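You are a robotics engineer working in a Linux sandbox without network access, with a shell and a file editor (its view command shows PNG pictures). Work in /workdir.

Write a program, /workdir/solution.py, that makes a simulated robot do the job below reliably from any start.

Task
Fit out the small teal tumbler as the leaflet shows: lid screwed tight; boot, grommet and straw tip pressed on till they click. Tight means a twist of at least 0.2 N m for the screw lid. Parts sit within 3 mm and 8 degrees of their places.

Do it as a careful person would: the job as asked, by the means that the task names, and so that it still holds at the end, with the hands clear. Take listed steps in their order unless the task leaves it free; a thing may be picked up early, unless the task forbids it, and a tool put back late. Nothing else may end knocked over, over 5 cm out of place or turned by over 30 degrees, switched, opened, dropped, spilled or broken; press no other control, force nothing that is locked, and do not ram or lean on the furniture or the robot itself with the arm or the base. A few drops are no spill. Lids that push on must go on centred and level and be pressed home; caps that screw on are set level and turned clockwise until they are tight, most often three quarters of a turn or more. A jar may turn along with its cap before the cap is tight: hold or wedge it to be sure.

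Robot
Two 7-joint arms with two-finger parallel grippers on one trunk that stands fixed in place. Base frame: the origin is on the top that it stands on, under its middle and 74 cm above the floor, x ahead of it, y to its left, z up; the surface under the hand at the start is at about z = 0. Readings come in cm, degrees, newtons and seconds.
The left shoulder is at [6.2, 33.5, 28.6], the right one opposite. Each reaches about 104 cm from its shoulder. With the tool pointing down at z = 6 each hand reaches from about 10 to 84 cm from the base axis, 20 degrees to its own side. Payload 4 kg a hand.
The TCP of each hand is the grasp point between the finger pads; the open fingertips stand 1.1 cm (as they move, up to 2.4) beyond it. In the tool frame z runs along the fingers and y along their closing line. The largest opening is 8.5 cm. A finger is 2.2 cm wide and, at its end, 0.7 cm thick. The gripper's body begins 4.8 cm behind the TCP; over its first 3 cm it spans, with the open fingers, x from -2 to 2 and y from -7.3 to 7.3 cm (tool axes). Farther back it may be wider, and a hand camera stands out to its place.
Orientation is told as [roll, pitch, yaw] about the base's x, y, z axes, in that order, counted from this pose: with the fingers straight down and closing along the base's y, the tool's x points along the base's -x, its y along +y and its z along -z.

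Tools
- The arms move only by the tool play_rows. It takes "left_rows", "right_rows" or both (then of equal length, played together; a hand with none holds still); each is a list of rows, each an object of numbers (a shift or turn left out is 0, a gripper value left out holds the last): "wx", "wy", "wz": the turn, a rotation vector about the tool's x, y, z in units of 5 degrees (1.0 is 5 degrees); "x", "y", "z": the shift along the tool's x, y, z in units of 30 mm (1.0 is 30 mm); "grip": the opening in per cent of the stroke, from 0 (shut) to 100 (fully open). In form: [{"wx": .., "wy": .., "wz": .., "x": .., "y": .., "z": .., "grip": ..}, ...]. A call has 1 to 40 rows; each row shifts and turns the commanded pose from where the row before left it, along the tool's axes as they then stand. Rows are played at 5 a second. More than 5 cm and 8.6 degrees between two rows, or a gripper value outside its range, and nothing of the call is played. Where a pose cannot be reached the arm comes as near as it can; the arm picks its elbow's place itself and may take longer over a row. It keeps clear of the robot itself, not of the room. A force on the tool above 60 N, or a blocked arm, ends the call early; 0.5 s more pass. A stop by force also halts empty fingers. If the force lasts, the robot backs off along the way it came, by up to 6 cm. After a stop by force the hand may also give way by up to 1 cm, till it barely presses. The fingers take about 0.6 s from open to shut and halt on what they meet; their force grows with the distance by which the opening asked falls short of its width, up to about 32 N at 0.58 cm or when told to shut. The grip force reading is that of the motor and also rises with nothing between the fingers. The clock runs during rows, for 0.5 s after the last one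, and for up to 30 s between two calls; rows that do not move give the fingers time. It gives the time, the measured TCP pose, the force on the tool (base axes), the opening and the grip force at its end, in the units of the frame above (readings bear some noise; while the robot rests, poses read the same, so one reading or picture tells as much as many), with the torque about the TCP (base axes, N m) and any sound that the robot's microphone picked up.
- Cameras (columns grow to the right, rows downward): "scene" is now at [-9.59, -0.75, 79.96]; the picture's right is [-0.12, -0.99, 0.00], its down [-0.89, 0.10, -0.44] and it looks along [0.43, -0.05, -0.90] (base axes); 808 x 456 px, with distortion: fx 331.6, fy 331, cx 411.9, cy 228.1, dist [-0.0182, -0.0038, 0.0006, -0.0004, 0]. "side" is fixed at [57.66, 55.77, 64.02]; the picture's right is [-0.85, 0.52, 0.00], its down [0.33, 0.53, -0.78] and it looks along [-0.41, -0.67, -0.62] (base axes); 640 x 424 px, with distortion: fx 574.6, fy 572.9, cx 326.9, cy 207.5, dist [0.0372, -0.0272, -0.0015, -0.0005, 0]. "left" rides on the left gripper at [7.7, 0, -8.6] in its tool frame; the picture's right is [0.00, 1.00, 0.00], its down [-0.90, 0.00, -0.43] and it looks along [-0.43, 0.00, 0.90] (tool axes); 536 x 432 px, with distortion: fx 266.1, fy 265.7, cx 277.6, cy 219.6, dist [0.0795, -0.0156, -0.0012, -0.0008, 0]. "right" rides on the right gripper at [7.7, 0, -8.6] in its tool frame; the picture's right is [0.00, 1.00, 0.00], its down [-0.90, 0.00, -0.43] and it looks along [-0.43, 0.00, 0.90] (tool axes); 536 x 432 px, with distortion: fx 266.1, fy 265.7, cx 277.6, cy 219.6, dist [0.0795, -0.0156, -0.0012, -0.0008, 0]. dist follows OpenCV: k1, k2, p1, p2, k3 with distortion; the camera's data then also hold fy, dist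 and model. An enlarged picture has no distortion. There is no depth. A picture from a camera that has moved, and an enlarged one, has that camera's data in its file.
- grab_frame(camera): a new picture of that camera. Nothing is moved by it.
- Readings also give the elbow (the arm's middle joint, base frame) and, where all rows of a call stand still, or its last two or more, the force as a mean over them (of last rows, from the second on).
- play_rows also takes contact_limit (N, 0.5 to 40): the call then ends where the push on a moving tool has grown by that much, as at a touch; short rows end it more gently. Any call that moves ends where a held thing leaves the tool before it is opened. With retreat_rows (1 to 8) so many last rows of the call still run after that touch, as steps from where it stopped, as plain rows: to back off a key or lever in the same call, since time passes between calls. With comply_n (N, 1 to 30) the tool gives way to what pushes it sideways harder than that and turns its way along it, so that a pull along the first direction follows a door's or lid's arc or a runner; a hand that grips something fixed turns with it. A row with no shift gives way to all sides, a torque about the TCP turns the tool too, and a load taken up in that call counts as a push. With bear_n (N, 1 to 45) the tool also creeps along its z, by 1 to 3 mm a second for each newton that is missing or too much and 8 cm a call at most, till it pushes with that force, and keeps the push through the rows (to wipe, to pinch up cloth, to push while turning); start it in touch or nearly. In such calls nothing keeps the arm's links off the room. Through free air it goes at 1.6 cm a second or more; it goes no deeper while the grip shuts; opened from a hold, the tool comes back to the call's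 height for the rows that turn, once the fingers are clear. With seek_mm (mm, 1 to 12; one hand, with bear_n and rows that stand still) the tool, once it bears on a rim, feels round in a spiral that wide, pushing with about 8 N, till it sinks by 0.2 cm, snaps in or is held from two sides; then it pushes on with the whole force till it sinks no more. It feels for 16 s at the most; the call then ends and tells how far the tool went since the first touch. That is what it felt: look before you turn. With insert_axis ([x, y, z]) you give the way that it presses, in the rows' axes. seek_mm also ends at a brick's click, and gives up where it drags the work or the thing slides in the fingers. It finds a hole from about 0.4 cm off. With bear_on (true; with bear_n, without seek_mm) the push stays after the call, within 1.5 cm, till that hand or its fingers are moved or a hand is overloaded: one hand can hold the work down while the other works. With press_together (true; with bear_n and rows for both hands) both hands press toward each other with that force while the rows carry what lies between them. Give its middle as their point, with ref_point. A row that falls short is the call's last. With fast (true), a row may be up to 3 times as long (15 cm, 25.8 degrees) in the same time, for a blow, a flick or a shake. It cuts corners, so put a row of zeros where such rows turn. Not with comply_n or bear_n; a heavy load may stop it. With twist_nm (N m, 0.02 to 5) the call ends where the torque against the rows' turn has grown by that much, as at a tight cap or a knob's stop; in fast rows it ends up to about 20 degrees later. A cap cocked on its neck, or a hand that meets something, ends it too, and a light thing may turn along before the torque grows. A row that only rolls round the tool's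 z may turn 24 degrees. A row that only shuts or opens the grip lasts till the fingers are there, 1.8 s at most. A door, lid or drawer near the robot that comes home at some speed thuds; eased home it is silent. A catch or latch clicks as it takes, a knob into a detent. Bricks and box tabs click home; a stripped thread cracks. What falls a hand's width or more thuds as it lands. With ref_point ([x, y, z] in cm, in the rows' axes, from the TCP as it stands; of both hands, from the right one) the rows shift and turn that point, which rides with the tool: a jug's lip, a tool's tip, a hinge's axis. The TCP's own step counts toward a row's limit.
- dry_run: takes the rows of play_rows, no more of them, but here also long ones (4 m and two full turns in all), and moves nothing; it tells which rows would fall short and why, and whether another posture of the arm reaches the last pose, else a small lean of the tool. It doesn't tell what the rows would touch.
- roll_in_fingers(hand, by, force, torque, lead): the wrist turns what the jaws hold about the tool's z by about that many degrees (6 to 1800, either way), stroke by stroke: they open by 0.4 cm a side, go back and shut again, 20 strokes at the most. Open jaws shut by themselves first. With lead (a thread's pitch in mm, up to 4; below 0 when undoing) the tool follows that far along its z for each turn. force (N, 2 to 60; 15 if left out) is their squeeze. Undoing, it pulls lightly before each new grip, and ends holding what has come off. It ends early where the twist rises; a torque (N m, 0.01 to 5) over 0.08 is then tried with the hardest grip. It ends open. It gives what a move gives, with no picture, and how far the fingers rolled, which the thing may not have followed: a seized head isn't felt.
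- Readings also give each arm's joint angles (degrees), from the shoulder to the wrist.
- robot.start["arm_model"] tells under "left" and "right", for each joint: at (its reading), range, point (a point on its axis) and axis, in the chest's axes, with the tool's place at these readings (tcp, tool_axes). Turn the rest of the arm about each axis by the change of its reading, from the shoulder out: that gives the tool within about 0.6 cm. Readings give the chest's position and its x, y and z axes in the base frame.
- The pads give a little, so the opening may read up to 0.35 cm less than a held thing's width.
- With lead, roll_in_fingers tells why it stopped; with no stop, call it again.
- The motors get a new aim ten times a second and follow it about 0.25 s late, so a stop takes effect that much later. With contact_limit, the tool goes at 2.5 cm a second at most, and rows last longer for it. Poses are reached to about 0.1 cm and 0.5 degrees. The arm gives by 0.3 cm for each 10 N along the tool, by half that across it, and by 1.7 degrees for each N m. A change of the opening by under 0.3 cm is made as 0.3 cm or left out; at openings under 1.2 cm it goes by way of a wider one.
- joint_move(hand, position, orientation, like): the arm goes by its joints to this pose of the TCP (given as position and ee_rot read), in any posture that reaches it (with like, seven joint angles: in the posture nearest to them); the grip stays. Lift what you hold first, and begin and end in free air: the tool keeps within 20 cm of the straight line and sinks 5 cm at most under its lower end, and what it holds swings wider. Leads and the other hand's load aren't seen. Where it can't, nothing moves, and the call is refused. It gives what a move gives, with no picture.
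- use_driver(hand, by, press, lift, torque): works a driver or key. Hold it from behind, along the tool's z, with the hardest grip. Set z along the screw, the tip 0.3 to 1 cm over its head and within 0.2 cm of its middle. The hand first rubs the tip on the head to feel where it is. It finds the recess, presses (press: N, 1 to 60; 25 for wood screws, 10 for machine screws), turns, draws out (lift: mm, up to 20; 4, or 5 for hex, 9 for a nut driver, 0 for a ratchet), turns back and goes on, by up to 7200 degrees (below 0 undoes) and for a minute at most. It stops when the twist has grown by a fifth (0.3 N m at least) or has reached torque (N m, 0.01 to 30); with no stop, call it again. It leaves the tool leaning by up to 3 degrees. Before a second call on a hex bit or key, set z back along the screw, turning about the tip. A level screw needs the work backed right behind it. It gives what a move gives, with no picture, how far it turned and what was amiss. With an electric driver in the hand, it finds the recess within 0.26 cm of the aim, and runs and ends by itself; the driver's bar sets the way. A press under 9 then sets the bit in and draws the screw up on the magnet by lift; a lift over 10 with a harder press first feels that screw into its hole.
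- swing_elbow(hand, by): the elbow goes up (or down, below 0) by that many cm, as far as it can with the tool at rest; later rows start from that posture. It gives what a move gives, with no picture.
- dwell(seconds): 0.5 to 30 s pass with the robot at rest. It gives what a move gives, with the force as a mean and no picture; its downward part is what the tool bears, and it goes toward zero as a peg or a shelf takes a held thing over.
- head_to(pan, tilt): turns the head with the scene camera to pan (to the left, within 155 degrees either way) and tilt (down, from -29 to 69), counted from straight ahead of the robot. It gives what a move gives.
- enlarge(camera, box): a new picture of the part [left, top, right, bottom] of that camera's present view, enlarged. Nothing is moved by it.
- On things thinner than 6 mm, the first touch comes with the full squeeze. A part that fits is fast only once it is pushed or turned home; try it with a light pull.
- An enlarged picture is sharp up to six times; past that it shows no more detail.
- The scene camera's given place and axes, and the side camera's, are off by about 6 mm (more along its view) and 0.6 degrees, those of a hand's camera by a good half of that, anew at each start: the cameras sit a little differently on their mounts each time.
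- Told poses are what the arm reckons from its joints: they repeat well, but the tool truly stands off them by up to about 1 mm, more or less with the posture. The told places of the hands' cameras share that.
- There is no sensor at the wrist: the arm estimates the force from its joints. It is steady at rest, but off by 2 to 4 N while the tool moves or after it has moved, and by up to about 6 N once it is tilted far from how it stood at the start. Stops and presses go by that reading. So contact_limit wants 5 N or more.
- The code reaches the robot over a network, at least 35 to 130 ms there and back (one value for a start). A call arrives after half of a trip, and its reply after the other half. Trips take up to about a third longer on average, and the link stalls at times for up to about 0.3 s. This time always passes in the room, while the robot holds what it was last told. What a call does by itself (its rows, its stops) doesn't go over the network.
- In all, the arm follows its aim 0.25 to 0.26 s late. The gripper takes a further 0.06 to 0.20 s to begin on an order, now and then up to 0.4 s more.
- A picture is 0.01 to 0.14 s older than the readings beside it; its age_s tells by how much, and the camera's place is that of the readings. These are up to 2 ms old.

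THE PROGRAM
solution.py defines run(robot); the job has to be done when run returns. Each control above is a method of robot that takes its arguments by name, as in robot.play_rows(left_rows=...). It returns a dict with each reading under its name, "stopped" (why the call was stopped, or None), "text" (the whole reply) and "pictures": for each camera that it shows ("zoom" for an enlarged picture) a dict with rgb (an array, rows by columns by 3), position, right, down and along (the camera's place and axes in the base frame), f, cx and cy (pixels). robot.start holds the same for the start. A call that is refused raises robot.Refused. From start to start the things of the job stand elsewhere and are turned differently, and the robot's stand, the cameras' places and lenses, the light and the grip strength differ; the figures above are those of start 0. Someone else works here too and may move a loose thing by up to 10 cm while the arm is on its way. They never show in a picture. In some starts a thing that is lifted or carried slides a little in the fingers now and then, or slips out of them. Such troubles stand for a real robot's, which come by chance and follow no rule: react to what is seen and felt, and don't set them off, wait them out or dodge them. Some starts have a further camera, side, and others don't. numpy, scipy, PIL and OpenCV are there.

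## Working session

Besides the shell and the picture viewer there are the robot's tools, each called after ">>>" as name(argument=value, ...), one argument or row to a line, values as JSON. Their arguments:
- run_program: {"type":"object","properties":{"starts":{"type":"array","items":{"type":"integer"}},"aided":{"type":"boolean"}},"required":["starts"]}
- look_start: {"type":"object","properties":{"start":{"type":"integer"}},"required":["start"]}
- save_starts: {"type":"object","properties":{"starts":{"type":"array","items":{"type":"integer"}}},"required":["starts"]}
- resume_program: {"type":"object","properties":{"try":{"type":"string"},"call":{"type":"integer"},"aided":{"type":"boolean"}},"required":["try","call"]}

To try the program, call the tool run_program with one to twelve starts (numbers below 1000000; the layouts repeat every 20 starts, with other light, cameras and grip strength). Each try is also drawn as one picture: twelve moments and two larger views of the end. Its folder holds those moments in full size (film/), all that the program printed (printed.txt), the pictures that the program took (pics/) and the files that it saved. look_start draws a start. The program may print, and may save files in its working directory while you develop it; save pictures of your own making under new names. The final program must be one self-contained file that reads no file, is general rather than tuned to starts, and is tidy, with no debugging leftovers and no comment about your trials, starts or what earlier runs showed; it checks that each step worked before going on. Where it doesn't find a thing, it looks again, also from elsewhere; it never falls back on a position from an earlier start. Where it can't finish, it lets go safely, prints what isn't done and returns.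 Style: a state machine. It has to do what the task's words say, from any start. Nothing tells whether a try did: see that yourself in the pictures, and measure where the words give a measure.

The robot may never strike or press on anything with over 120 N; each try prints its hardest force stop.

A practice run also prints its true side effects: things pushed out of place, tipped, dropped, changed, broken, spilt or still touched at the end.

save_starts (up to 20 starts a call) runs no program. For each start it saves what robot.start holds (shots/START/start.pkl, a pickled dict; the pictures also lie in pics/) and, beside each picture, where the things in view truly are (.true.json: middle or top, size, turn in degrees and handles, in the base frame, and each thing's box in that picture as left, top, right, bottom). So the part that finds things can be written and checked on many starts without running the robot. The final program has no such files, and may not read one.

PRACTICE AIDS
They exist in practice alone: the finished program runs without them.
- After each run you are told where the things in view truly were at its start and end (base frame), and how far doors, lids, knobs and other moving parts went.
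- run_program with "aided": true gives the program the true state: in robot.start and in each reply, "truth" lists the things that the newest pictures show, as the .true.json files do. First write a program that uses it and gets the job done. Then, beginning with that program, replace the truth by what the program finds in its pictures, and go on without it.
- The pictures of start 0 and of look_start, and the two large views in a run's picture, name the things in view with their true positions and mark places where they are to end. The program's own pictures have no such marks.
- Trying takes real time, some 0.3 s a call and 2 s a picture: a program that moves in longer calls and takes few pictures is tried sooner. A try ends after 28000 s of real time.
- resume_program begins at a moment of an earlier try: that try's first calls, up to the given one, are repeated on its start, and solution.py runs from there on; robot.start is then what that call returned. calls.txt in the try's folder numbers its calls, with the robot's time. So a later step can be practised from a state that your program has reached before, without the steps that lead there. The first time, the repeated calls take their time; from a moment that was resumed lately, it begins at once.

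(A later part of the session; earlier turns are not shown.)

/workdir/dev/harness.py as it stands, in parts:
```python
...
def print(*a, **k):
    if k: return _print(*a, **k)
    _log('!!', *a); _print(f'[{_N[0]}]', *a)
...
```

```bash
cd /workdir; sed -n 331,600p src/70_job.py; cat dev/harness.py dev/drop.py; cat w/lg.sh w/ed.py w/vw.py w/st.py
```

```text
        """Presses down in small steps till the click comes."""
        for _ in range(14):
            if self.clicked() or arm.reading('force')[2] > most:
                break
            arm.glide(shift(z=-0.12) @ arm.aim)

    def press(self):
        """Presses a push fit home with the fingertips on its top."""
        arm, part = self.arm, self.part
        opening = max(0., 2 * part.click - PAD_THICKNESS)
        tools = shift(*part.pose[:3, 3]) @ shift(z=part.top + fingertip(opening)) @ turn('z', SPINS) @ HANG
        runs = shift(z=[2., -1.]) @ tools[:, None]
        index, joints, _ = best_way(arm, runs, 0 * SPINS, self.room.solids(self.room.fitted() + [part]), 1 / 50)
        if index is None:
            raise Trouble('no hand can press it')
        arm.other.rest()
        arm.grip(opening)
        arm.travel(joints, runs[index, 0])
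        arm.glide(runs[index, 1], step=0.2, contact_limit=6)
        self.push(arm, 36.)
        home = arm.pose[2, 3] < self.place[2, 3] + part.top + fingertip(opening) + 0.2
        arm.move(runs[index, 0])
        if not self.clicked():
            self.stripping = home and part.name == 'tip'
            raise Trouble('it does not click')
        part.pose = shift(*part.pose[:2, 3], self.place[2, 3])
        return State.CHECK

    def check(self):
        """Looks whether the part sits as it should."""
        room, part = self.room, self.part
        top = max(part.heights(part.pose).max(), self.place[2, 3] + self.entry)
        self.arm = arm = self.look_down(np.r_[part.pose[:2, 3], top], (5., 8., 12.), part)
        view = arm.look(around(np.r_[part.pose[:2, 3], top - 2], 7. if part.name == 'handle' else 4.5))
        self.see_cup(view, part.figure(), 0.4)
        stem = {'straw': [part], 'tip': [room.named['straw'], part]}.get(part.name)
        if stem:
            self.see_lean(view, stem, [])
        if part.name in ('straw', 'daisy'):
            self.see_handle()
        if not (self.clicked() and part.click is not None):
            pose = room.look_on_cup(part, view)
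            fault = 'it is not seen in its place' if pose is None else self.fault(pose)
            self.unsure = bool(fault) and not self.unsure
            if fault:
                self.complain(fault)
            if self.unsure:
                return State.CHECK
            part.pose = pose
            if pose is None:
                room.placed = None
                return State.SURVEY
            if fault:
                return State.PICK
        if part.click is not None and not self.clicked():
            return State.PRESS
        if part.name == 'lid' and not self.tight:
            return State.RUN_DOWN if part.pose[2, 3] > self.place[2, 3] + 0.2 else State.TIGHTEN
        part.pose = shift(z=self.place[2, 3] - part.pose[2, 3]) @ part.pose
        if not stem:
            part.pose = upright(shift(*self.place[:3, 3] - part.pose[:3, 3]) @ part.pose, self.place[2, 3])
        elif self.pinches < 3 and between(stem[0].pose[:3, 2], UP) > (2.2 if self.pinches or part is stem[0] else 0):
            return State.STRAIGHTEN
        part.fitted, room.placed = True, None
        return State.NEXT

    def fault(self, pose):
        """What is wrong, if anything, with the part sitting on the tumbler in that pose."""
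        part, offset = self.part, pose[:3, 3] - self.place[:3, 3]
        home = self.tight if part.name == 'lid' else part.click is None
        if between(pose[:3, 2], UP) > 7.5:
            return 'it sits askew'
        if offset[2] > (0.28 if home else 0.8):
            return 'it sits too high'
        if norm(offset[:2]) > {'straw': 2., 'tip': 0.7}.get(part.name, 0.28):
            return 'it sits off centre'
        if part.name == 'daisy' and abs(wrap(azimuth((inv(self.room.named['handle'].pose) @ pose)[:3, 0]), 60)) > 5:
            return 'no petal points along the handle'
        return None

    def straighten(self):
        """Stands the straw upright by two pinches, crosswise and centred on the tumbler's axis."""
        room, arm, part = self.room, self.arm, self.part
        self.pinches += 1
        height = (17.9 if part.name == 'tip' else 15.6) + fingertip(1.)
        tools = shift(*self.place[:2, 3], height) @ turn('z', SPINS) @ HANG
        runs = tools[:, None] @ np.array([shift(z=-5.), np.eye(4), turn('z', 90)])
        index, joints, _ = best_way(arm, runs, 0 * SPINS, room.solids(room.fitted() + [part]), 1 / 50)
        if index is None:
            raise Trouble('no hand can stand the straw upright')
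        arm.other.rest()
        arm.grip(4.)
        arm.travel(joints, runs[index, 0])
        seen = []
        for tool in runs[index, 1:]:
            arm.move(shift(z=0.6) @ tool, step=1.)
            self.see_cup(arm.look(around(room.named['grommet'].middle(), 4.)), part.figure(), 0.15)
            seen.append(complex(*self.place[:2, 3]))
        axis = (seen[1] + 1j * seen[0]) / (1 + 1j)      # the camera's error has turned with the hand
        for tool in runs[index, :0:-1]:
            tool[:2, 3] = axis.real, axis.imag
            arm.poise(tool, 1.5 * UP)
            arm.grip(0)
            arm.grip(4.)
        arm.back_off(5)
        for piece in (room.named['straw'], part):
            piece.pose = shift(*self.place[:2, 3], self.place[2, 3] + piece.seat - part.seat)
        return State.CHECK

    # ---- the lid

    def run_down(self):
        """Screws the lid down; the tumbler turns along at the end."""
        for _ in range(2):
            self.turn_lid(STROKE_ANGLE)
        self.see_handle()
        return State.TIGHTEN

    def turn_lid(self, sweep):
        """Turns the lid clockwise in one stroke of the wrist, bearing on it."""
        lid = self.part
        way = plan_turn(self.room, self.arms, sweep)
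        if way is None:
            raise Trouble('no hand can turn it')
        arm, joints, start = way
        self.arm = arm
        arm.other.rest()
        arm.grip(lid.grasps[0].opening)
        arm.travel(joints, start)
        self.onto_lid(arm)
        arm.take(lid, lid.grasps[0], inv(arm.pose) @ lid.pose)
        arm.play([{'wz': 2.}] * int(sweep / 10), bear_n=8)
        arm.aim = arm.pose
        lid.pose = shift(z=max(-LID_START / 2, self.place[2, 3] - lid.pose[2, 3])) @ lid.pose
        arm.let_go()
        arm.back_off(3.5)

    def onto_lid(self, arm):
        """Looks at the lid from just above it and comes down round it."""
        lid = self.part
        fit = refit(lid, lid.pose, [arm.look(around(lid.middle(), 4.))], (.4, .4, .05, .5, .5, 0.), tries=2000)
        if fit.merit < 0.35:
            raise Trouble('the tumbler is not where it was')
        self.room.move_cup(shift(*fit.step[:2]))
        goal = arm.aim @ shift(z=3.5)
        goal[:2, 3] = lid.pose[:2, 3]
        arm.move(goal @ shift(z=-2.5))
        arm.move(goal, step=0.5, contact_limit=7)

    def see_handle(self):
        """Finds where the handle points, as it may have turned."""
        room, handle = self.room, self.room.named['handle']
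        top = max(part.heights(part.pose).max() for part in room.stack())
        for _ in range(3):
            arm = self.look_down(np.r_[handle.pose[:2, 3], top], (5., 8., 12.), handle)
            view = arm.look(around(handle.pose[:3, 3] - 2 * UP, 7.5))
            aside = room.cup_shift(view, self.part.figure(), 0.4)
            pose = aim_bow(handle, aside @ handle.pose, view, room.screens([handle]))
            if pose is not None:
                handle.pose = shift(*handle.pose[:3, 3]) @ turn('z', azimuth(pose[:3, 0]))
                return
            handle.pose = handle.pose @ turn('z', 120)
        raise Trouble('the handle is not in sight')

    def tighten(self):
        """One hand steadies the tumbler while the other twists the lid tight."""
        room, lid, sweep = self.room, self.part, 48.
        plan = plan_tightening(room, self.arms, sweep)
        if plan is None:
            self.complain('the handle is in the way of a steadying hand')
            self.turn_lid(70.)
            self.see_handle()
            return State.TIGHTEN
        holder, turner = plan.holder, plan.holder.other
        turner.rest()
        holder.grip(7.8)
        holder.travel(plan.clasp_joints, plan.clasp[0])
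        turner.grip(lid.grasps[0].opening)
        turner.travel(plan.twist_joints, plan.twist[0])
        before = lid.pose[:3, 3]
        self.onto_lid(turner)
        clasp = shift(*lid.pose[:3, 3] - before) @ plan.clasp
        holder.move(clasp[0])
        holder.move(clasp[-1], step=0.5, contact_limit=8)
        if abs(holder.grip(0) - 5.7) > 0.5:
            raise Trouble('the steadying hand missed the tumbler')
        start = turner.aim
        for _ in range(12):
            turner.take(lid, lid.grasps[0], inv(turner.pose) @ lid.pose)
            self.tight = bool(turner.play([{'wz': 0.4}] * int(sweep / 2 - 6), twist_nm=TWISTS[0])['stopped'])
            if self.tight:
                turner.play([{'wz': 0.4}] * 6, twist_nm=TWISTS[1])
            turner.aim = turner.pose
            turner.let_go()
            if self.tight:
                break
            turner.move(start)
        holder.grip(7.8)
        holder.back_off(7)
        turner.back_off(4)
        turner.rest()
        holder.rest()
        if not self.tight:
            raise Trouble('it does not get tight')
        lid.pose = shift(*lid.pose[:2, 3], self.place[2, 3])
        return State.CHECK

    # ---- when something has gone wrong

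    def strip(self):
        """Takes the topmost part off again: the tip clicks on one end of the straw only."""
        self.part = part = self.room.placed = self.room.stack()[-1]
        part.fitted = False
        self.place, self.entry = socket(self.room, part)
        if part.name == 'straw':
            part.pose, self.stripping = part.pose @ part.flip, False
        return State.PICK

    def lay_down(self):
        self.troubles += 1
        self.put_down(self.arm)
        return State.NEXT

    def put_down(self, arm):
        """Puts the held part down at a free place."""
        arm.other.rest()
        joints, (above, down) = plan_lay(self.room, arm)
        arm.travel(joints, above)
        arm.feel(down, 0.25)
        arm.part.pose = arm.pose @ arm.hold
        arm.part.foot = arm.part.pose[:3, 3] * (1, 1, 0)
        arm.let_go()
        arm.back_off(5)

    def recover(self):
        """Frees the hands, so that the table can be looked at afresh."""
        room = self.room
        for arm in self.arms:
            arm.aim = arm.pose
            if arm.part and not arm.holds() and not room.placed:
                arm.part.pose, arm.part.foot = None, (arm.pose @ arm.hold)[:3, 3] * (1, 1, 0)
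                if room.fitted() and norm(arm.part.foot[:2] - room.named['boot'].pose[:2, 3]) < 2.5:
                    self.suspect_on_cup()
            if room.placed or not (arm.part and arm.holds()):
                arm.part = None
                arm.grip(max(arm.opening + 1.8, 3.))
        for arm in sorted(self.arms, key=lambda arm: arm.part is not None):
            arm.retreat()
        return State.SURVEY if all(arm.camera for arm in self.arms) else State.PREPARE

    def give_up(self):
        """Puts down whatever the hands hold."""
        for arm in self.arms * 3:
            with contextlib.suppress(Trouble):
                self.recover()
                if arm.part:
                    self.put_down(arm)
        return State.FINISH

    def finish(self):
        for arm in self.arms * 2:
            with contextlib.suppress(Trouble):
                arm.rest()
        return State.END


def run(robot):
    Job(robot).run()


# ======================================================================= dev harness
import time as _time, traceback as _tb, sys as _sys, pickle as _pk, zlib as _z
np.set_printoptions(precision=2, suppress=True, linewidth=220)
_LOG = open('log.txt', 'w'); _T = {}; _J = []; _N = [0]; _LAST = {}
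_NAME = dict(boot='silicone boot', tumbler='small teal tumbler', handle='ring handle', seal='seal ring', lid='screw lid', grommet='straw grommet', straw='drinking straw', daisy='daisy topper', tip='straw tip')
def _log(*a): print(*a, file=_LOG, flush=True)
_print = print
def print(*a, **k):
    if k: return _print(*a, **k)
    _log('!!', *a); _print(f'[{_N[0]}]', *a)
def _tr():
    names = dict.fromkeys([_NAME[_J[0].part.name], 'small teal tumbler'])
    return ' '.join(f"T{_T[n]['centre']}/{_T[n]['tilt']}" for n in names if n in _T and _T[n]['n'] == _N[0])
_RESUME = None; _STOP = None
def _table(job): return [job, job.link, job.room, *job.arms, *job.room.fixtures, *job.room.parts]
def _snap(job, name):
    objs = _table(job); ids = {id(o): k for k, o in enumerate(objs)}
    ids.update({id(g): ('g', i, k) for i, p in enumerate(job.room.parts) for k, g in enumerate(p.grasps)})
    class P(_pk.Pickler):
        def persistent_id(self, o):
            if isinstance(o, type) and globals().get(o.__name__) is o and o is not SimpleNamespace: return ('c', o.__name__)
            if isinstance(o, State): return ('s', o.name)
            return ids.get(id(o))
    def dyn(o):
        if isinstance(o, Thing): return {k: v for k, v in vars(o).items() if k in ('pose', 'fitted', 'home')}
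        if o is job.link: return dict(clicks=o.clicks, readings={k: v for k, v in o.readings.items() if k != 'pictures'})
        return {k: v for k, v in vars(o).items() if not (o is job.room and k in ('parts', 'named', 'boards', 'post', 'leaflet', 'fixtures'))}
    with open(f'state_{_N[0]:04d}_{name}.pkl', 'wb') as f: P(f).dump((_N[0], [dyn(o) for o in objs]))
def _restore(job, blob):
    import io; objs = _table(job)
    class U(_pk.Unpickler):
        def persistent_load(self, k):
            if isinstance(k, int): return objs[k]
            return globals()[k[1]] if k[0] == 'c' else State[k[1]] if k[0] == 's' else job.room.parts[k[1]].grasps[min(k[2], len(job.room.parts[k[1]].grasps) - 1)]
    _N[0], ds = U(io.BytesIO(blob)).load()
    for o, d in zip(objs, ds): vars(o).update(d)
_call = Link.call
def _c(self, control, **kw):
    try: r = _call(self, control, **kw)
    except Trouble: _log('   REFUSED', control, {k: np.round(v, 1).tolist() if k in ('position', 'orientation', 'like') else v for k, v in kw.items()}, [a.joints for a in _J[0].arms]); raise
    _N[0] += 1; _LAST['r'] = r
    for t in r.get('truth') or []:
        o = _T.get(t['name'])
        if o and t['name'] in _NAME.values() and norm(np.subtract(o['centre'], t['centre'])) > 1 and _J[0].part.name not in [k for k, v in _NAME.items() if v == t['name']]:
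            _log('   MOVED', t['name'], o['centre'], t['centre'], t['tilt'])
        _T[t['name']] = dict(t, n=_N[0])
    h = kw.get('hand') or ('left' if 'left_rows' in kw else 'right' if 'right_rows' in kw else None)
    ex = [l for l in r['text'].split('\n') if l and not l.startswith(('time', 'left_', 'right_', 'chest', 'head pan', 'left joints', 'right joints', 'stopped'))]
    if h:
        o = {k: v for k, v in kw.items() if 'rows' not in k and k not in ('hand', 'position', 'orientation', 'like')}
        rows = kw.get(h + '_rows'); g = f"grip{rows[0]['grip']*.085:.1f}" if rows and 'grip' in rows[0] else f'n{len(rows)}' if rows else 'joint'
        _log(f"  {_N[0]} {h[0]} {g} t={r['time']} p={r[h+'_position']} r={r[h+'_ee_rot']} F={r[h+'_force']} Mz={r[h+'_moment'][2]} w={r[h+'_opening']} {_tr()} {o or ''} {r['stopped'] or ''}", *ex)
    else: _log(f"  {_N[0]} {control} {kw.get('camera','')} {kw.get('box','')}")
    return r
Link.call = _c
def _err(part, pose):
    t = _T.get(_NAME[part.name])
    if not t or pose is None: return f'{part.name}: ' + ('none' if pose is None else f'{part.middle(pose)} tilt {between(pose[:3,2],UP):.0f}')
    return f"{part.name} at {part.middle(pose)} err {part.middle(pose)-t['centre']} tilt {between(pose[:3,2],UP):.1f}/{t['tilt']} age {_N[0]-t['n']}"
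_pol = Fit.polish; _FITS = []
def _p(self):
    _pol(self); f = _sys._getframe(1); name = f.f_code.co_name
    if name == 'refit': f = f.f_back; name = f.f_code.co_name + ':' + _sys._getframe(1).f_locals['thing'].name
    if not name.startswith(('<list', '<genexpr>:x', 'find', 'see_handle', 'aim_bow')): _log(f'     fit {name} score {self.score:.2f} shown {self.shown:.2f} step {self.step[:3]} {np.degrees(self.step[3:])}'); _draw(self, name)
    return self
Fit.polish = _p
def _draw(fit, name):
    for v in fit.views:
        if not hasattr(v, 'im'): v.im = v.rgb.astype(np.uint8)[..., ::-1].copy(); v.k = 0
        P, px, _, w = v.outline(fit.bodies_in(v), 5 / v.scale(fit.axes[:3, 3])); s = v.shows(P, fit.screens)
        for q in px[s]: cv2.circle(v.im, (int(round(q[0])), int(round(q[1]))), 1, ((0, 0, 255), (0, 255, 0), (255, 80, 0), (0, 220, 255))[v.k % 4], -1)
        v.k += 1; cv2.imwrite(f'fit_{v.n:04d}.jpg', v.im)
_look = Camera.look
def _l(self, *a, **k):
    v = _look(self, *a, **k); v.n = _N[0]
    _pk.dump(dict(camera=v.camera, cast=self.cast, f=v.focal, middle=v.middle, truth=dict(_T), fitted=[p.name for p in _J[0].room.fitted()], rgb=None, tools={a.side: (a.pose, a.opening, a.hold if a.part else None) for a in _J[0].arms},
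                  poses={t.name + str(i) * (t.name == 'board'): t.pose for i, t in enumerate(_J[0].room.fixtures + _J[0].room.parts)}), open(f'view_{v.n:04d}.pkl', 'wb'))
    return v
Camera.look = _l
_lf = Room.look_for
def _f(self, part, views, *a, **k):
    f = _lf(self, part, views, *a, **k); _log('     look_for', f'{f.merit:.2f} ' + _err(part, f.pose) if f else part.name + ' nothing')
    if f: _draw(f, '')
    return f
Room.look_for = _f
def _wrap(name):
    f = getattr(Job, name)
    def g(self, *a):
        if _STOP and eval(_STOP): return State.END
        t = _time.process_time(); _log(f'== {name} {self.part.name} [{_N[0]}]')
        if not a: _snap(self, name)
        try: return f(self, *a)
        finally:
            arm = self.arm; _log(f'   after {name} cpu {_time.process_time()-t:.1f}:', _err(self.part, arm.pose @ arm.hold if arm.part else self.part.pose))
    setattr(Job, name, g)
for _s in State:
    if _s is not State.END: _wrap(_s.name.lower())
_sp = Job.see_place
def _spl(self, *a):
    _sp(self, *a); arm = self.arm; top = self.room.fitted()[-1]
    _log('     held', _err(self.part, arm.pose @ arm.hold), '| top', _err(top, top.pose))
Job.see_place = _spl
_cm = Job.complain
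def _cmp(self, t):
    if isinstance(t, ValueError): _log(_tb.format_exc())
    _cm(self, t)
Job.complain = _cmp
_lc = Room.look_on_cup
def _loc(self, part, view):
    p = _lc(self, part, view); _log('     look_on_cup', _err(part, p)); return p
Room.look_on_cup = _loc
def run(robot):
    job = Job(robot); _J.append(job)
    if _RESUME: _restore(job, _z.decompress(__import__('base64').b64decode(_RESUME)))
    try: job.run()
    except Exception: _log(_tb.format_exc()); _print(_tb.format_exc()[-600:])
    _print(f'cpu {_time.process_time():.0f}')

# ---- dev only: forced drops
import random as _rd
_R = _rd.Random(); _DROP = {}; _DROPPED = []
_PARTS = ['boot', 'tumbler', 'handle', 'seal', 'lid', 'grommet', 'straw', 'daisy', 'tip']
for _n in _R.sample(_CHOICE, _COUNT): _DROP[_n] = _R.choice([1, 2, 2, 3, 3, 4, 5])
_call2 = Link.call
def _c2(self, control, **kw):
    r = _call2(self, control, **kw); job = _J[0]
    arm = next((a for a in job.arms if a.part and a.part.name in _DROP), None)
    rows = arm and kw.get(arm.side + '_rows')
    if arm and job.state.name in ('PICK', 'LINE_UP') and (kw.get('hand') == arm.side or rows and 'grip' not in rows[0]):
        name = arm.part.name; _DROP[name] -= 1
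        if _DROP[name] <= 0:
            del _DROP[name]; print('FORCED DROP', name, arm.pose[:3, 3])
            _call2(self, 'play_rows', **{arm.side + '_rows': [{'grip': min(100., (arm.opening + 1.0) / STROKE * 100)}, {'x': 0.}, {'x': 0.}]})
            r = _call2(self, 'play_rows', **{arm.side + '_rows': [{'grip': 0.}]}); r['stopped'] = 'the held thing left the tool (forced)'
    return r
Link.call = _c2
#!/bin/bash
# lg.sh RUN [from] [to] [v]: compact log
d=$(ls -d /workdir/runs/$1* | head -1)
python3 - "$d/log.txt" "${2:-0}" "${3:-99999}" "${4:-}" <<'P'
import sys,re
f,a,b,v=sys.argv[1],int(sys.argv[2]),int(sys.argv[3]),sys.argv[4]; n=0
for l in open(f):
    l=l.rstrip(); m=re.match(r'  (\d+) ',l)
    if m: n=int(m[1])
    if not a<=n<=b: continue
    if m and 'v' not in v:
        if 'enlarge' in l: print(' ',n,'look',l.split()[2]); continue
        if not re.search(r'heard|reach|stop|force|touch|twist|block|grip0\.0|left the',l.split(' w=')[-1]+l[:22]): continue
    if m and ' joint ' in l and 'j' not in v and l.rstrip()[-1].isdigit(): continue
    if l.startswith('   after') and re.match(r'   after (next|recover|survey|prepare)',l): continue
    if l.startswith('== next') or 'fit review' in l and 'r' not in v or 'fit calibrate' in l or 'fit register' in l: continue
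    l=re.sub(r"stopped in row (\d+).*",r"STOP\1",l).replace("{'contact_limit':","{c"); l=re.sub(r" age \d+| Mz=\S+","",l); l=re.sub(r'\[ +','[',l); l=re.sub(r' +\]',']',l); l=re.sub(r'(?<=\S) +',' ',l).replace(', ',',').replace("'",'')
    print(l[:260])
P
def sub(f,a,b,c=1):
    f='/workdir/'+f if '/' in f else [x for x in __import__('glob').glob(f'/workdir/src/{f}*')][0]
    s=open(f).read(); assert s.count(a)>=1,('MISSING',f,a); assert c==0 or s.count(a)==1,('MANY',f,a); open(f,'w').write(s.replace(a,b))
def cut(f,a,b,new):
    import glob; f=glob.glob(f'/workdir/src/{f}*')[0]; s=open(f).read(); i=s.index(a); j=s.index(b,i) if b else len(s); open(f,'w').write(s[:i]+new+s[j:])
import glob,pickle,sys,os,json,cv2,numpy as np
for _f in sorted(glob.glob('/workdir/src/[0-6]*.py')): exec(compile(open(_f).read(),_f,'exec'))
np.set_printoptions(precision=2,suppress=True,linewidth=200)
NAME=dict(boot='silicone boot',tumbler='small teal tumbler',handle='ring handle',seal='seal ring',lid='screw lid',grommet='straw grommet',straw='drinking straw',daisy='daisy topper',tip='straw tip')
def rundir(r): return sorted(glob.glob(f'/workdir/runs/{r}*'))[0]
def load(r,n):
    d=rundir(r); ids=sorted(int(x[-8:-4]) for x in glob.glob(d+'/view_*.pkl'))
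    pics=sorted(glob.glob(d+'/pics/*_zoom.png'),key=lambda s:int(os.path.basename(s).split('_')[0]))
    D=pickle.load(open(f'{d}/view_{n:04d}.pkl','rb')); rgb=cv2.imread(pics[ids.index(n)-len(ids)])[...,::-1]
    scr=[b for p,o,h in D['tools'].values() for b in moved(finger_blocks(o),p)] if D['camera'][2,3]<70 else []
    v=View(dict(rgb=rgb,f=D['f'],cx=D['middle'][0],cy=D['middle'][1]),D['camera'],D['cast'],scr); v.im=rgb[...,::-1].copy(); v.k=0
    room=Room()
    for i,t in enumerate(room.fixtures+room.parts): t.pose=D['poses'][t.name+str(i)*(t.name=='board')]
    for p in room.parts: p.fitted=p.name in D.get('fitted',())
    return v,room,D
def draw(v,bodies,screens=()):
    P,px,_,w=v.outline(bodies,5/v.scale(bodies[0].pose[:3,3])); s=v.shows(P,list(screens))
    for q in px[s]: cv2.circle(v.im,(int(round(q[0])),int(round(q[1]))),1,((0,0,255),(0,255,0),(255,80,0),(0,220,255))[v.k%4],-1)
    v.k+=1
def show(vs,cols=3,W=480):
    ims=[getattr(v,'im',v) for v in vs]; ims=[cv2.resize(i,(W,int(i.shape[0]*W/i.shape[1])),interpolation=cv2.INTER_AREA) for i in ims]
    H=max(i.shape[0] for i in ims); ims=[np.pad(i,((0,H-i.shape[0]),(0,0),(0,0))) for i in ims]
    while len(ims)%cols: ims.append(ims[0]*0)
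    cv2.imwrite('/workdir/w/m.png',np.vstack([np.hstack(ims[k:k+cols]) for k in range(0,len(ims),cols)]))
def err(part,pose,D):
    t=D['truth'].get(NAME[part.name])
    return f"{part.name} err {part.middle(pose)-t['centre']} tilt {between(pose[:3,2],UP):.0f}/{t['tilt']}" if t else f'{part.name} {part.middle(pose)}'
import glob,pickle,io,time,sys,numpy as np
for _f in sorted(glob.glob('/workdir/src/[0-7]*.py')): exec(compile(open(_f).read(),_f,'exec'))
np.set_printoptions(legacy="1.25",precision=2,suppress=True,linewidth=200)
def state(r,n):
    f=sorted(glob.glob(f'/workdir/runs/{r}*/state_{n:04d}_*.pkl'),key=__import__('os').path.getmtime)[-1]
    start={f'{s}_{k}':[0,0,0] for s in SIDES for k in('position','ee_rot')}
    job=Job(SimpleNamespace(start=start)); objs=[job, job.link, job.room, *job.arms, *job.room.fixtures, *job.room.parts]
    class U(pickle.Unpickler):
        def persistent_load(self,k):
            if isinstance(k,int): return objs[k]
            return globals()[k[1]] if k[0]=='c' else State[k[1]] if k[0]=='s' else job.room.parts[k[1]].grasps[min(k[2],len(job.room.parts[k[1]].grasps)-1)]
    for o,d in zip(objs,U(open(f,'rb')).load()[1]): vars(o).update(d)
    return job
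def put(arm,q):
    T=forward(arm.side,q)[2]; R=arm.link.readings; s=arm.side
    R[s+'_joint angles']=q; R[s+'_position']=T[:3,3]; R[s+'_ee_rot']=Rotation.from_matrix((T@HANG)[:3,:3]).as_euler('xyz',degrees=True); arm.aim=T
```

```bash
cd /workdir; ls runs | tail -50 | tr '\n' ' '; echo; cat w/t22.py; cat w/fm.py; cat > w/s1.py <<'E'
import glob,re,collections,numpy as np
R=collections.defaultdict(list)
for f in sorted(glob.glob('/workdir/runs/0[23]*/log.txt')):
    st=None; last=None
    for l in open(f):
        if l.startswith('=='):
            if st in('inspect',) and last: R[last[0]].append(last[1:])
            st=l.split()[1]; last=None
        m=re.match(r'\s+look_for (\S+) (\w+) at \[(.*?)\] err \[(.*?)\].*age (\d+)',l)
        if m and st=='inspect':
            e=np.linalg.norm([float(x) for x in m[4].split()][:2]); last=(m[2],float(m[1]),e,f.split('/')[-2],int(m[5]))
for k,v in R.items():
    g=sorted(x[0] for x in v if x[1]<1); b=sorted(((x[0],x[2]) for x in v if x[1]>=1),reverse=True)
    print(k,len(g),'good lowest',g[:8],'median',np.median(g),'| bad',b[:6])
E
python3 w/s1.py
```

```text
021_start1 021_start2 021_start3 022_start101 022_start103 022_start104 022_start105 022_start108 022_start111 022_start115 022_start116 023_start104 023_start105 023_start108 023_start111 023_start115 023_start116 024_start202 024_start206 024_start207 024_start209 024_start210 024_start212 024_start213 024_start214 024_start217 024_start218 025_start202 025_start212 025_start213 025_start217 026_start300 026_start301 026_start303 026_start305 026_start311 026_start319 027_start320 027_start325 028_start320 029_start320 030_start320 031_start322 031_start324 031_start326 031_start327 031_start328 031_start329 031_start330 031_start334 
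exec(open('/workdir/w/vw.py').read())
r=sys.argv[1]; L=open(rundir(r)+'/log.txt').read(); import re
for n in map(int,re.findall(r'  (\d+) enlarge scene',L)[::3][:4]):
    D=pickle.load(open(f'{rundir(r)}/view_{n+1:04d}.pkl','rb')); T=D['truth']
    print(n,'cam',D['camera'][:3,3],[ (k,np.round(p[:2,3],2)) for k,p in D['poses'].items() if p is not None and k[:4] in('boar','boot','post')], T['cup parts board']['centre'],T['lid parts board']['centre'],T['silicone boot']['centre'])
import sys,cv2,glob,numpy as np
# fm.py cols W run:ids ...   montage of fit overlays (prefix p for raw pictures)
cols,W=int(sys.argv[1]),int(sys.argv[2]); ims=[]
for a in sys.argv[3:]:
    run,ids=a.split(':'); d=sorted(glob.glob(f'runs/{run}*'))[0]
    for i in ids.split(','):
        if i.startswith('f'): f=sorted(glob.glob(f'{d}/film/*'))[int(i[1:])]
        elif i.startswith('p'): f=sorted(glob.glob(f'{d}/pics/*_zoom.*g')+glob.glob(f'{d}/pics/*zoom*.png'),key=lambda s:s)[[int(x[-8:-4]) for x in sorted(glob.glob(d+'/view_*.pkl'))].index(int(i[1:]))]
        else: f=f'{d}/fit_{int(i):04d}.jpg'
        im=cv2.imread(f); im=cv2.resize(im,(W,int(im.shape[0]*W/im.shape[1])),interpolation=cv2.INTER_AREA)
        cv2.putText(im,f'{run}:{i}',(4,14),0,.45,(255,255,0),1); ims.append(im)
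H=max(i.shape[0] for i in ims); ims=[np.pad(i,((0,H-i.shape[0]),(0,0),(0,0))) for i in ims]
while len(ims)%cols: ims.append(ims[0]*0)
cv2.imwrite('w/m.png',np.vstack([np.hstack(ims[k:k+cols]) for k in range(0,len(ims),cols)]))
boot 52 good lowest [0.68, 0.7, 0.71, 0.71, 0.72, 0.73, 0.74, 0.74] median 0.79 | bad []
tumbler 50 good lowest [0.55, 0.62, 0.64, 0.64, 0.64, 0.64, 0.65, 0.66] median 0.74 | bad []
handle 59 good lowest [0.56, 0.64, 0.64, 0.66, 0.67, 0.67, 0.67, 0.67] median 0.75 | bad [(0.68, '022_start111'), (0.52, '020_start1'), (0.44, '031_start324'), (0.36, '031_start324'), (0.34, '031_start326')]
seal 56 good lowest [0.61, 0.63, 0.65, 0.71, 0.73, 0.75, 0.75, 0.76] median 0.805 | bad [(0.15, '031_start328')]
lid 54 good lowest [0.32, 0.33, 0.66, 0.68, 0.7, 0.72, 0.73, 0.73] median 0.79 | bad [(0.25, '021_start3'), (0.14, '021_start3'), (0.09, '021_start3'), (0.08, '021_start3')]
grommet 85 good lowest [0.46, 0.48, 0.48, 0.48, 0.51, 0.51, 0.52, 0.53] median 0.74 | bad [(0.46, '022_start115'), (0.42, '022_start115'), (0.4, '022_start115'), (0.4, '022_start115'), (0.38, '022_start115'), (0.31, '022_start115')]
straw 58 good lowest [0.42, 0.44, 0.57, 0.61, 0.62, 0.63, 0.63, 0.63] median 0.78 | bad [(0.69, '031_start330'), (0.69, '026_start305'), (0.68, '031_start330'), (0.55, '024_start202'), (0.54, '031_start330')]
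daisy 53 good lowest [0.38, 0.63, 0.69, 0.7, 0.72, 0.73, 0.75, 0.75] median 0.81 | bad [(0.28, '028_start320'), (0.26, '028_start320'), (0.25, '031_start322'), (0.23, '028_start320'), (0.22, '028_start320'), (0.21, '028_start320')]
tip 46 good lowest [0.17, 0.7, 0.75, 0.77, 0.8, 0.82, 0.83, 0.85] median 0.92 | bad [(0.56, '031_start334'), (0.44, '031_start334'), (0.34, '031_start334'), (0.33, '031_start334'), (0.3, '031_start334'), (0.3, '031_start334')]
```

```bash
cd /workdir; grep -n "FORCED" runs/031_start334/log.txt; w/lg.sh 031_start334 0 9999 | grep -n -A400 "FORCED DROP tip" | grep -v "^.*fit \|look right\|look left\|look scene" | cut -c1-170 | head -90
```

```text
688:!! FORCED DROP grommet [17.16 11.95 21.69]
779:!! FORCED DROP straw [16.94 11.82 37.07]
975:!! FORCED DROP tip [16.73  3.17 23.69]
489:!! FORCED DROP tip [16.73 3.17 23.69]
490-  510 l grip2.3 t=919.4 p=[16.72,3.16,23.69] r=[-5.9,6.4,-18.7] F=[-1.7,-0.5,1.7] w=2.28 T[11.7,7.2,0.6]/95 T[17.1,11.9,6.8]/0 heard: thud
491-  511 l grip0.0 t=920.6 p=[16.72,3.16,23.68] r=[-5.9,6.4,-18.7] F=[-1.7,-0.5,1.7] w=0.0 T[11.7,7.2,0.6]/95 T[17.1,11.9,6.8]/0
492-   after line_up cpu 0.1: tip at [16.42 3.03 21.77] err [4.72 -4.17 21.17] tilt 8.8/95
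493-!! tip: the left arm was stopped: the held thing left the tool (forced)
494-== recover tip [511]
495-== survey tip [513]
501-     look_for 0.57 tip at [16.31 -6.16 3.9] err [4.61 -13.36 3.3] tilt 6.0/95
503-== inspect tip [521]
506-     look_for 0.38 tip at [17.16 -6.35 3.39] err [5.46 -13.55 2.79] tilt 164.1/95
509-     look_for 0.27 tip at [17.17 -6.33 3.31] err [5.47 -13.53 2.71] tilt 168.1/95
511-     look_for 0.38 tip at [17.16 -6.35 3.39] err [5.46 -13.55 2.79] tilt 164.1/95
514-     look_for 0.33 tip at [17.01 -6.34 3.13] err [5.31 -13.54 2.53] tilt 10.3/95
515-   after inspect cpu 4.2: tip: none
516-!! tip: it is not where it was seen
517-== recover tip [529]
518-== survey tip [531]
524-== search tip [540]
526-     look_for 0.52 tip at [14.59 -11.77 3.96] err [2.89 -18.97 3.36] tilt 10.6/95
528-   after search cpu 1.2: tip at [14.82 -11.82 3.2] err [3.12 -19.02 2.6] tilt 11.0/95
529-== inspect tip [544]
532-     look_for 0.35 tip at [14.6 -11.59 3.07] err [2.9 -18.79 2.47] tilt 167.5/95
535-     look_for 0.29 tip at [14.48 -11.5 3.49] err [2.78 -18.7 2.89] tilt 165.0/95
537-     look_for 0.46 tip at [15.99 -6.59 3.17] err [4.29 -13.79 2.57] tilt 13.8/95
540-     look_for 0.34 tip at [16.04 -6.59 3.06] err [4.34 -13.79 2.46] tilt 12.0/95
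541-   after inspect cpu 5.2: tip: none
542-!! tip: it is not where it was seen
543-== recover tip [549]
544-== survey tip [551]
550-== search tip [559]
552-     look_for 0.19 tip at [11.92 -27.71 0.67] err [0.22 -34.91 0.07] tilt 86.0/95
554-     look_for 0.29 tip at [30.5 -20.25 2.44] err [18.8 -27.45 1.84] tilt 88.3/95
556-     look_for 0.78 tip at [11.63 7. 0.67] err [-0.07 -0.2 0.07] tilt 92.3/95
558-   after search cpu 3.5: tip at [11.62 7.01 0.65] err [-0.08 -0.19 0.05] tilt 90.0/95
559-== inspect tip [574]
562-     look_for 0.17 tip at [11.61 7.05 0.64] err [-0.09 -0.15 0.04] tilt 90.0/95
564-     look_for 0.17 tip at [11.61 7.05 0.64] err [-0.09 -0.15 0.04] tilt 90.0/95
565-   after inspect cpu 2.4: tip: none
566-!! tip: it is not where it was seen
567-== recover tip [584]
568-== survey tip [586]
574-== search tip [596]
576-     look_for 0.28 tip at [17.58 4.28 0.66] err [5.88 -2.92 0.06] tilt 90.0/95
578-     look_for 0.00 tip at [14.86 -14.08 0.65] err [3.16 -21.28 0.05] tilt 90.0/95
580-     look_for 0.33 tip at [17.41 27.8 2.45] err [5.71 20.6 1.85] tilt 90.1/95
582-     look_for 0.28 tip at [16.87 -8.01 3.92] err [5.17 -15.21 3.32] tilt 12.2/95
584-     look_for 0.25 tip at [51.23 -14.17 0.65] err [39.53 -21.37 0.05] tilt 90.7/95
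586-     look_for 0.20 tip at [31.42 -16.97 2.44] err [19.72 -24.17 1.84] tilt 93.7/95
588-     look_for 0.27 tip at [53.91 35.32 0.56] err [42.21 28.12 -0.04] tilt 90.0/95
590-     look_for 0.28 tip at [16.91 36.13 2.45] err [5.21 28.93 1.85] tilt 90.0/95
592-     look_for 0.02 tip at [47.66 -24.89 0.65] err [35.96 -32.09 0.05] tilt 90.0/95
594-     look_for 0.20 tip at [34.59 -44.12 0.65] err [22.89 -51.32 0.05] tilt 90.0/95
595-   after search cpu 10.9: tip at [17.13 12.11 19.31] err [5.43 4.91 18.71] tilt 0.0/95
596-!! tip: the tip is nowhere to be seen
597-== recover tip [663]
598-== survey tip [665]
604-== check tip [674]
610-     look_on_cup tip: none
611-!! tip: it is not seen in its place
612-   after check cpu 1.4: tip at [16.81 11.94 19.31] err [5.11 4.74 18.71] tilt 0.0/95
613-== check tip [679]
619-     look_on_cup tip: none
620-!! tip: it is not seen in its place
621-   after check cpu 1.3: tip: none
622-== survey tip [682]
628-     look_for 0.57 tip at [16.22 -6.41 3.12] err [4.52 -13.61 2.52] tilt 7.0/95
630-== inspect tip [690]
633-     look_for 0.47 tip at [16.09 -6.97 3.04] err [4.39 -14.17 2.44] tilt 10.4/95
636-     look_for 0.34 tip at [15.9 -7.02 3.24] err [4.2 -14.22 2.64] tilt 12.0/95
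638-     look_for 0.40 tip at [14.51 -12. 3.57] err [2.81 -19.2 2.97] tilt 164.3/95
641-     look_for 0.30 tip at [14.8 -11.93 3.24] err [3.1 -19.13 2.64] tilt 18.9/95
642-   after inspect cpu 4.2: tip: none
643-!! tip: it is not where it was seen
644-== recover tip [698]
645-== survey tip [700]
651-== search tip [709]
653-     look_for 0.51 tip at [14.5 -12.2 3.16] err [2.8 -19.4 2.56] tilt 171.3/95
655-   after search cpu 1.1: tip at [14.5 -12.23 3.17] err [2.8 -19.43 2.57] tilt 171.4/95
656-== inspect tip [713]
659-     look_for 0.43 tip at [14.89 -12.7 3.11] err [3.19 -19.9 2.51] tilt 166.2/95
662-     look_for 0.44 tip at [14.8 -13.08 4.04] err [3.1 -20.28 3.44] tilt 165.2/95
664-   after inspect cpu 2.3: tip at [14.8 -13.08 4.04] err [3.1 -20.28 3.44] tilt 165.2/95
665-== pick tip [718]
668-   after pick cpu 0.8: tip at [14.8 -13.08 4.04] err [3.1 -20.28 3.44] tilt 165.2/95
669-!! tip: it has moved
670-== recover tip [725]
671-== survey tip [727]
677-     look_for 0.40 tip at [15.4 -11.28 3.94] err [3.7 -18.48 3.34] tilt 8.2/95
678-     look_for 0.43 tip at [56.98 -51.52 0.66] err [45.28 -58.72 0.06] tilt 88.6/95
680-== inspect tip [735]
```

```bash
cd /workdir; w/lg.sh 031_start334 574 585 v | cut -c1-200; ls runs/031_start334/fit_05[0-8]*; python3 w/fm.py 3 520 031_start334:519,525,526,543,573,583
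```

```text
  574 enlarge left [119,14,436,270]
     look_for 0.78 tip at [11.63 7. 0.67] err [-0.07 -0.2 0.07] tilt 92.3/95
     fit settled:tip score 0.77 shown 1.00 step [0. 0. 0.] [0. 0. 0.28]
   after search cpu 3.5: tip at [11.62 7.01 0.65] err [-0.08 -0.19 0.05] tilt 90.0/95
== inspect tip [574]
  583 r grip8.5 t=1057.0 p=[11.64,7.04,12.32] r=[0.0,-0.1,-150.0] F=[0.9,4.2,2.9] w=8.48 T[11.7,7.2,0.6]/95 T[17.1,11.9,6.8]/0
  584 enlarge right [163,97,377,270]
     fit look_for:tip score 0.51 shown 0.39 step [-0.01 0.04 -0.01] [0.01 0.01 9.39]
     look_for 0.17 tip at [11.61 7.05 0.64] err [-0.09 -0.15 0.04] tilt 90.0/95
     fit look_for:tip score 0.51 shown 0.39 step [-0.01 0.04 -0.01] [0.01 0.01 9.39]
     look_for 0.17 tip at [11.61 7.05 0.64] err [-0.09 -0.15 0.04] tilt 90.0/95
   after inspect cpu 2.4: tip: none
!! tip: it is not where it was seen
== recover tip [584]
  585 l grip8.5 t=1059.6 p=[34.02,44.95,46.98] r=[-0.2,0.2,179.9] F=[-1.9,0.0,-0.1] w=8.52 T[11.7,7.2,0.6]/95 T[17.1,11.9,6.8]/0
runs/031_start334/fit_0500.jpg
runs/031_start334/fit_0503.jpg
runs/031_start334/fit_0519.jpg
runs/031_start334/fit_0520.jpg
runs/031_start334/fit_0527.jpg
runs/031_start334/fit_0528.jpg
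runs/031_start334/fit_0529.jpg
runs/031_start334/fit_0538.jpg
runs/031_start334/fit_0544.jpg
runs/031_start334/fit_0547.jpg
runs/031_start334/fit_0548.jpg
runs/031_start334/fit_0549.jpg
runs/031_start334/fit_0557.jpg
runs/031_start334/fit_0564.jpg
runs/031_start334/fit_0567.jpg
runs/031_start334/fit_0574.jpg
runs/031_start334/fit_0584.jpg[ WARN:0@0.014] global loadsave.cpp:275 findDecoder imread_('runs/031_start334/fit_0525.jpg'): can't open/read file: check file path/integrity
Traceback (most recent call last):
  File "/workdir/w/fm.py", line 10, in <module>
    im=cv2.imread(f); im=cv2.resize(im,(W,int(im.shape[0]*W/im.shape[1])),interpolation=cv2.INTER_AREA)
                                              ^^^^^^^^
AttributeError: 'NoneType' object has no attribute 'shape'
```

```bash
cd /workdir; python3 w/fm.py 3 520 031_start334:520,528,529,544,574,584
```

```text
(no output)
```

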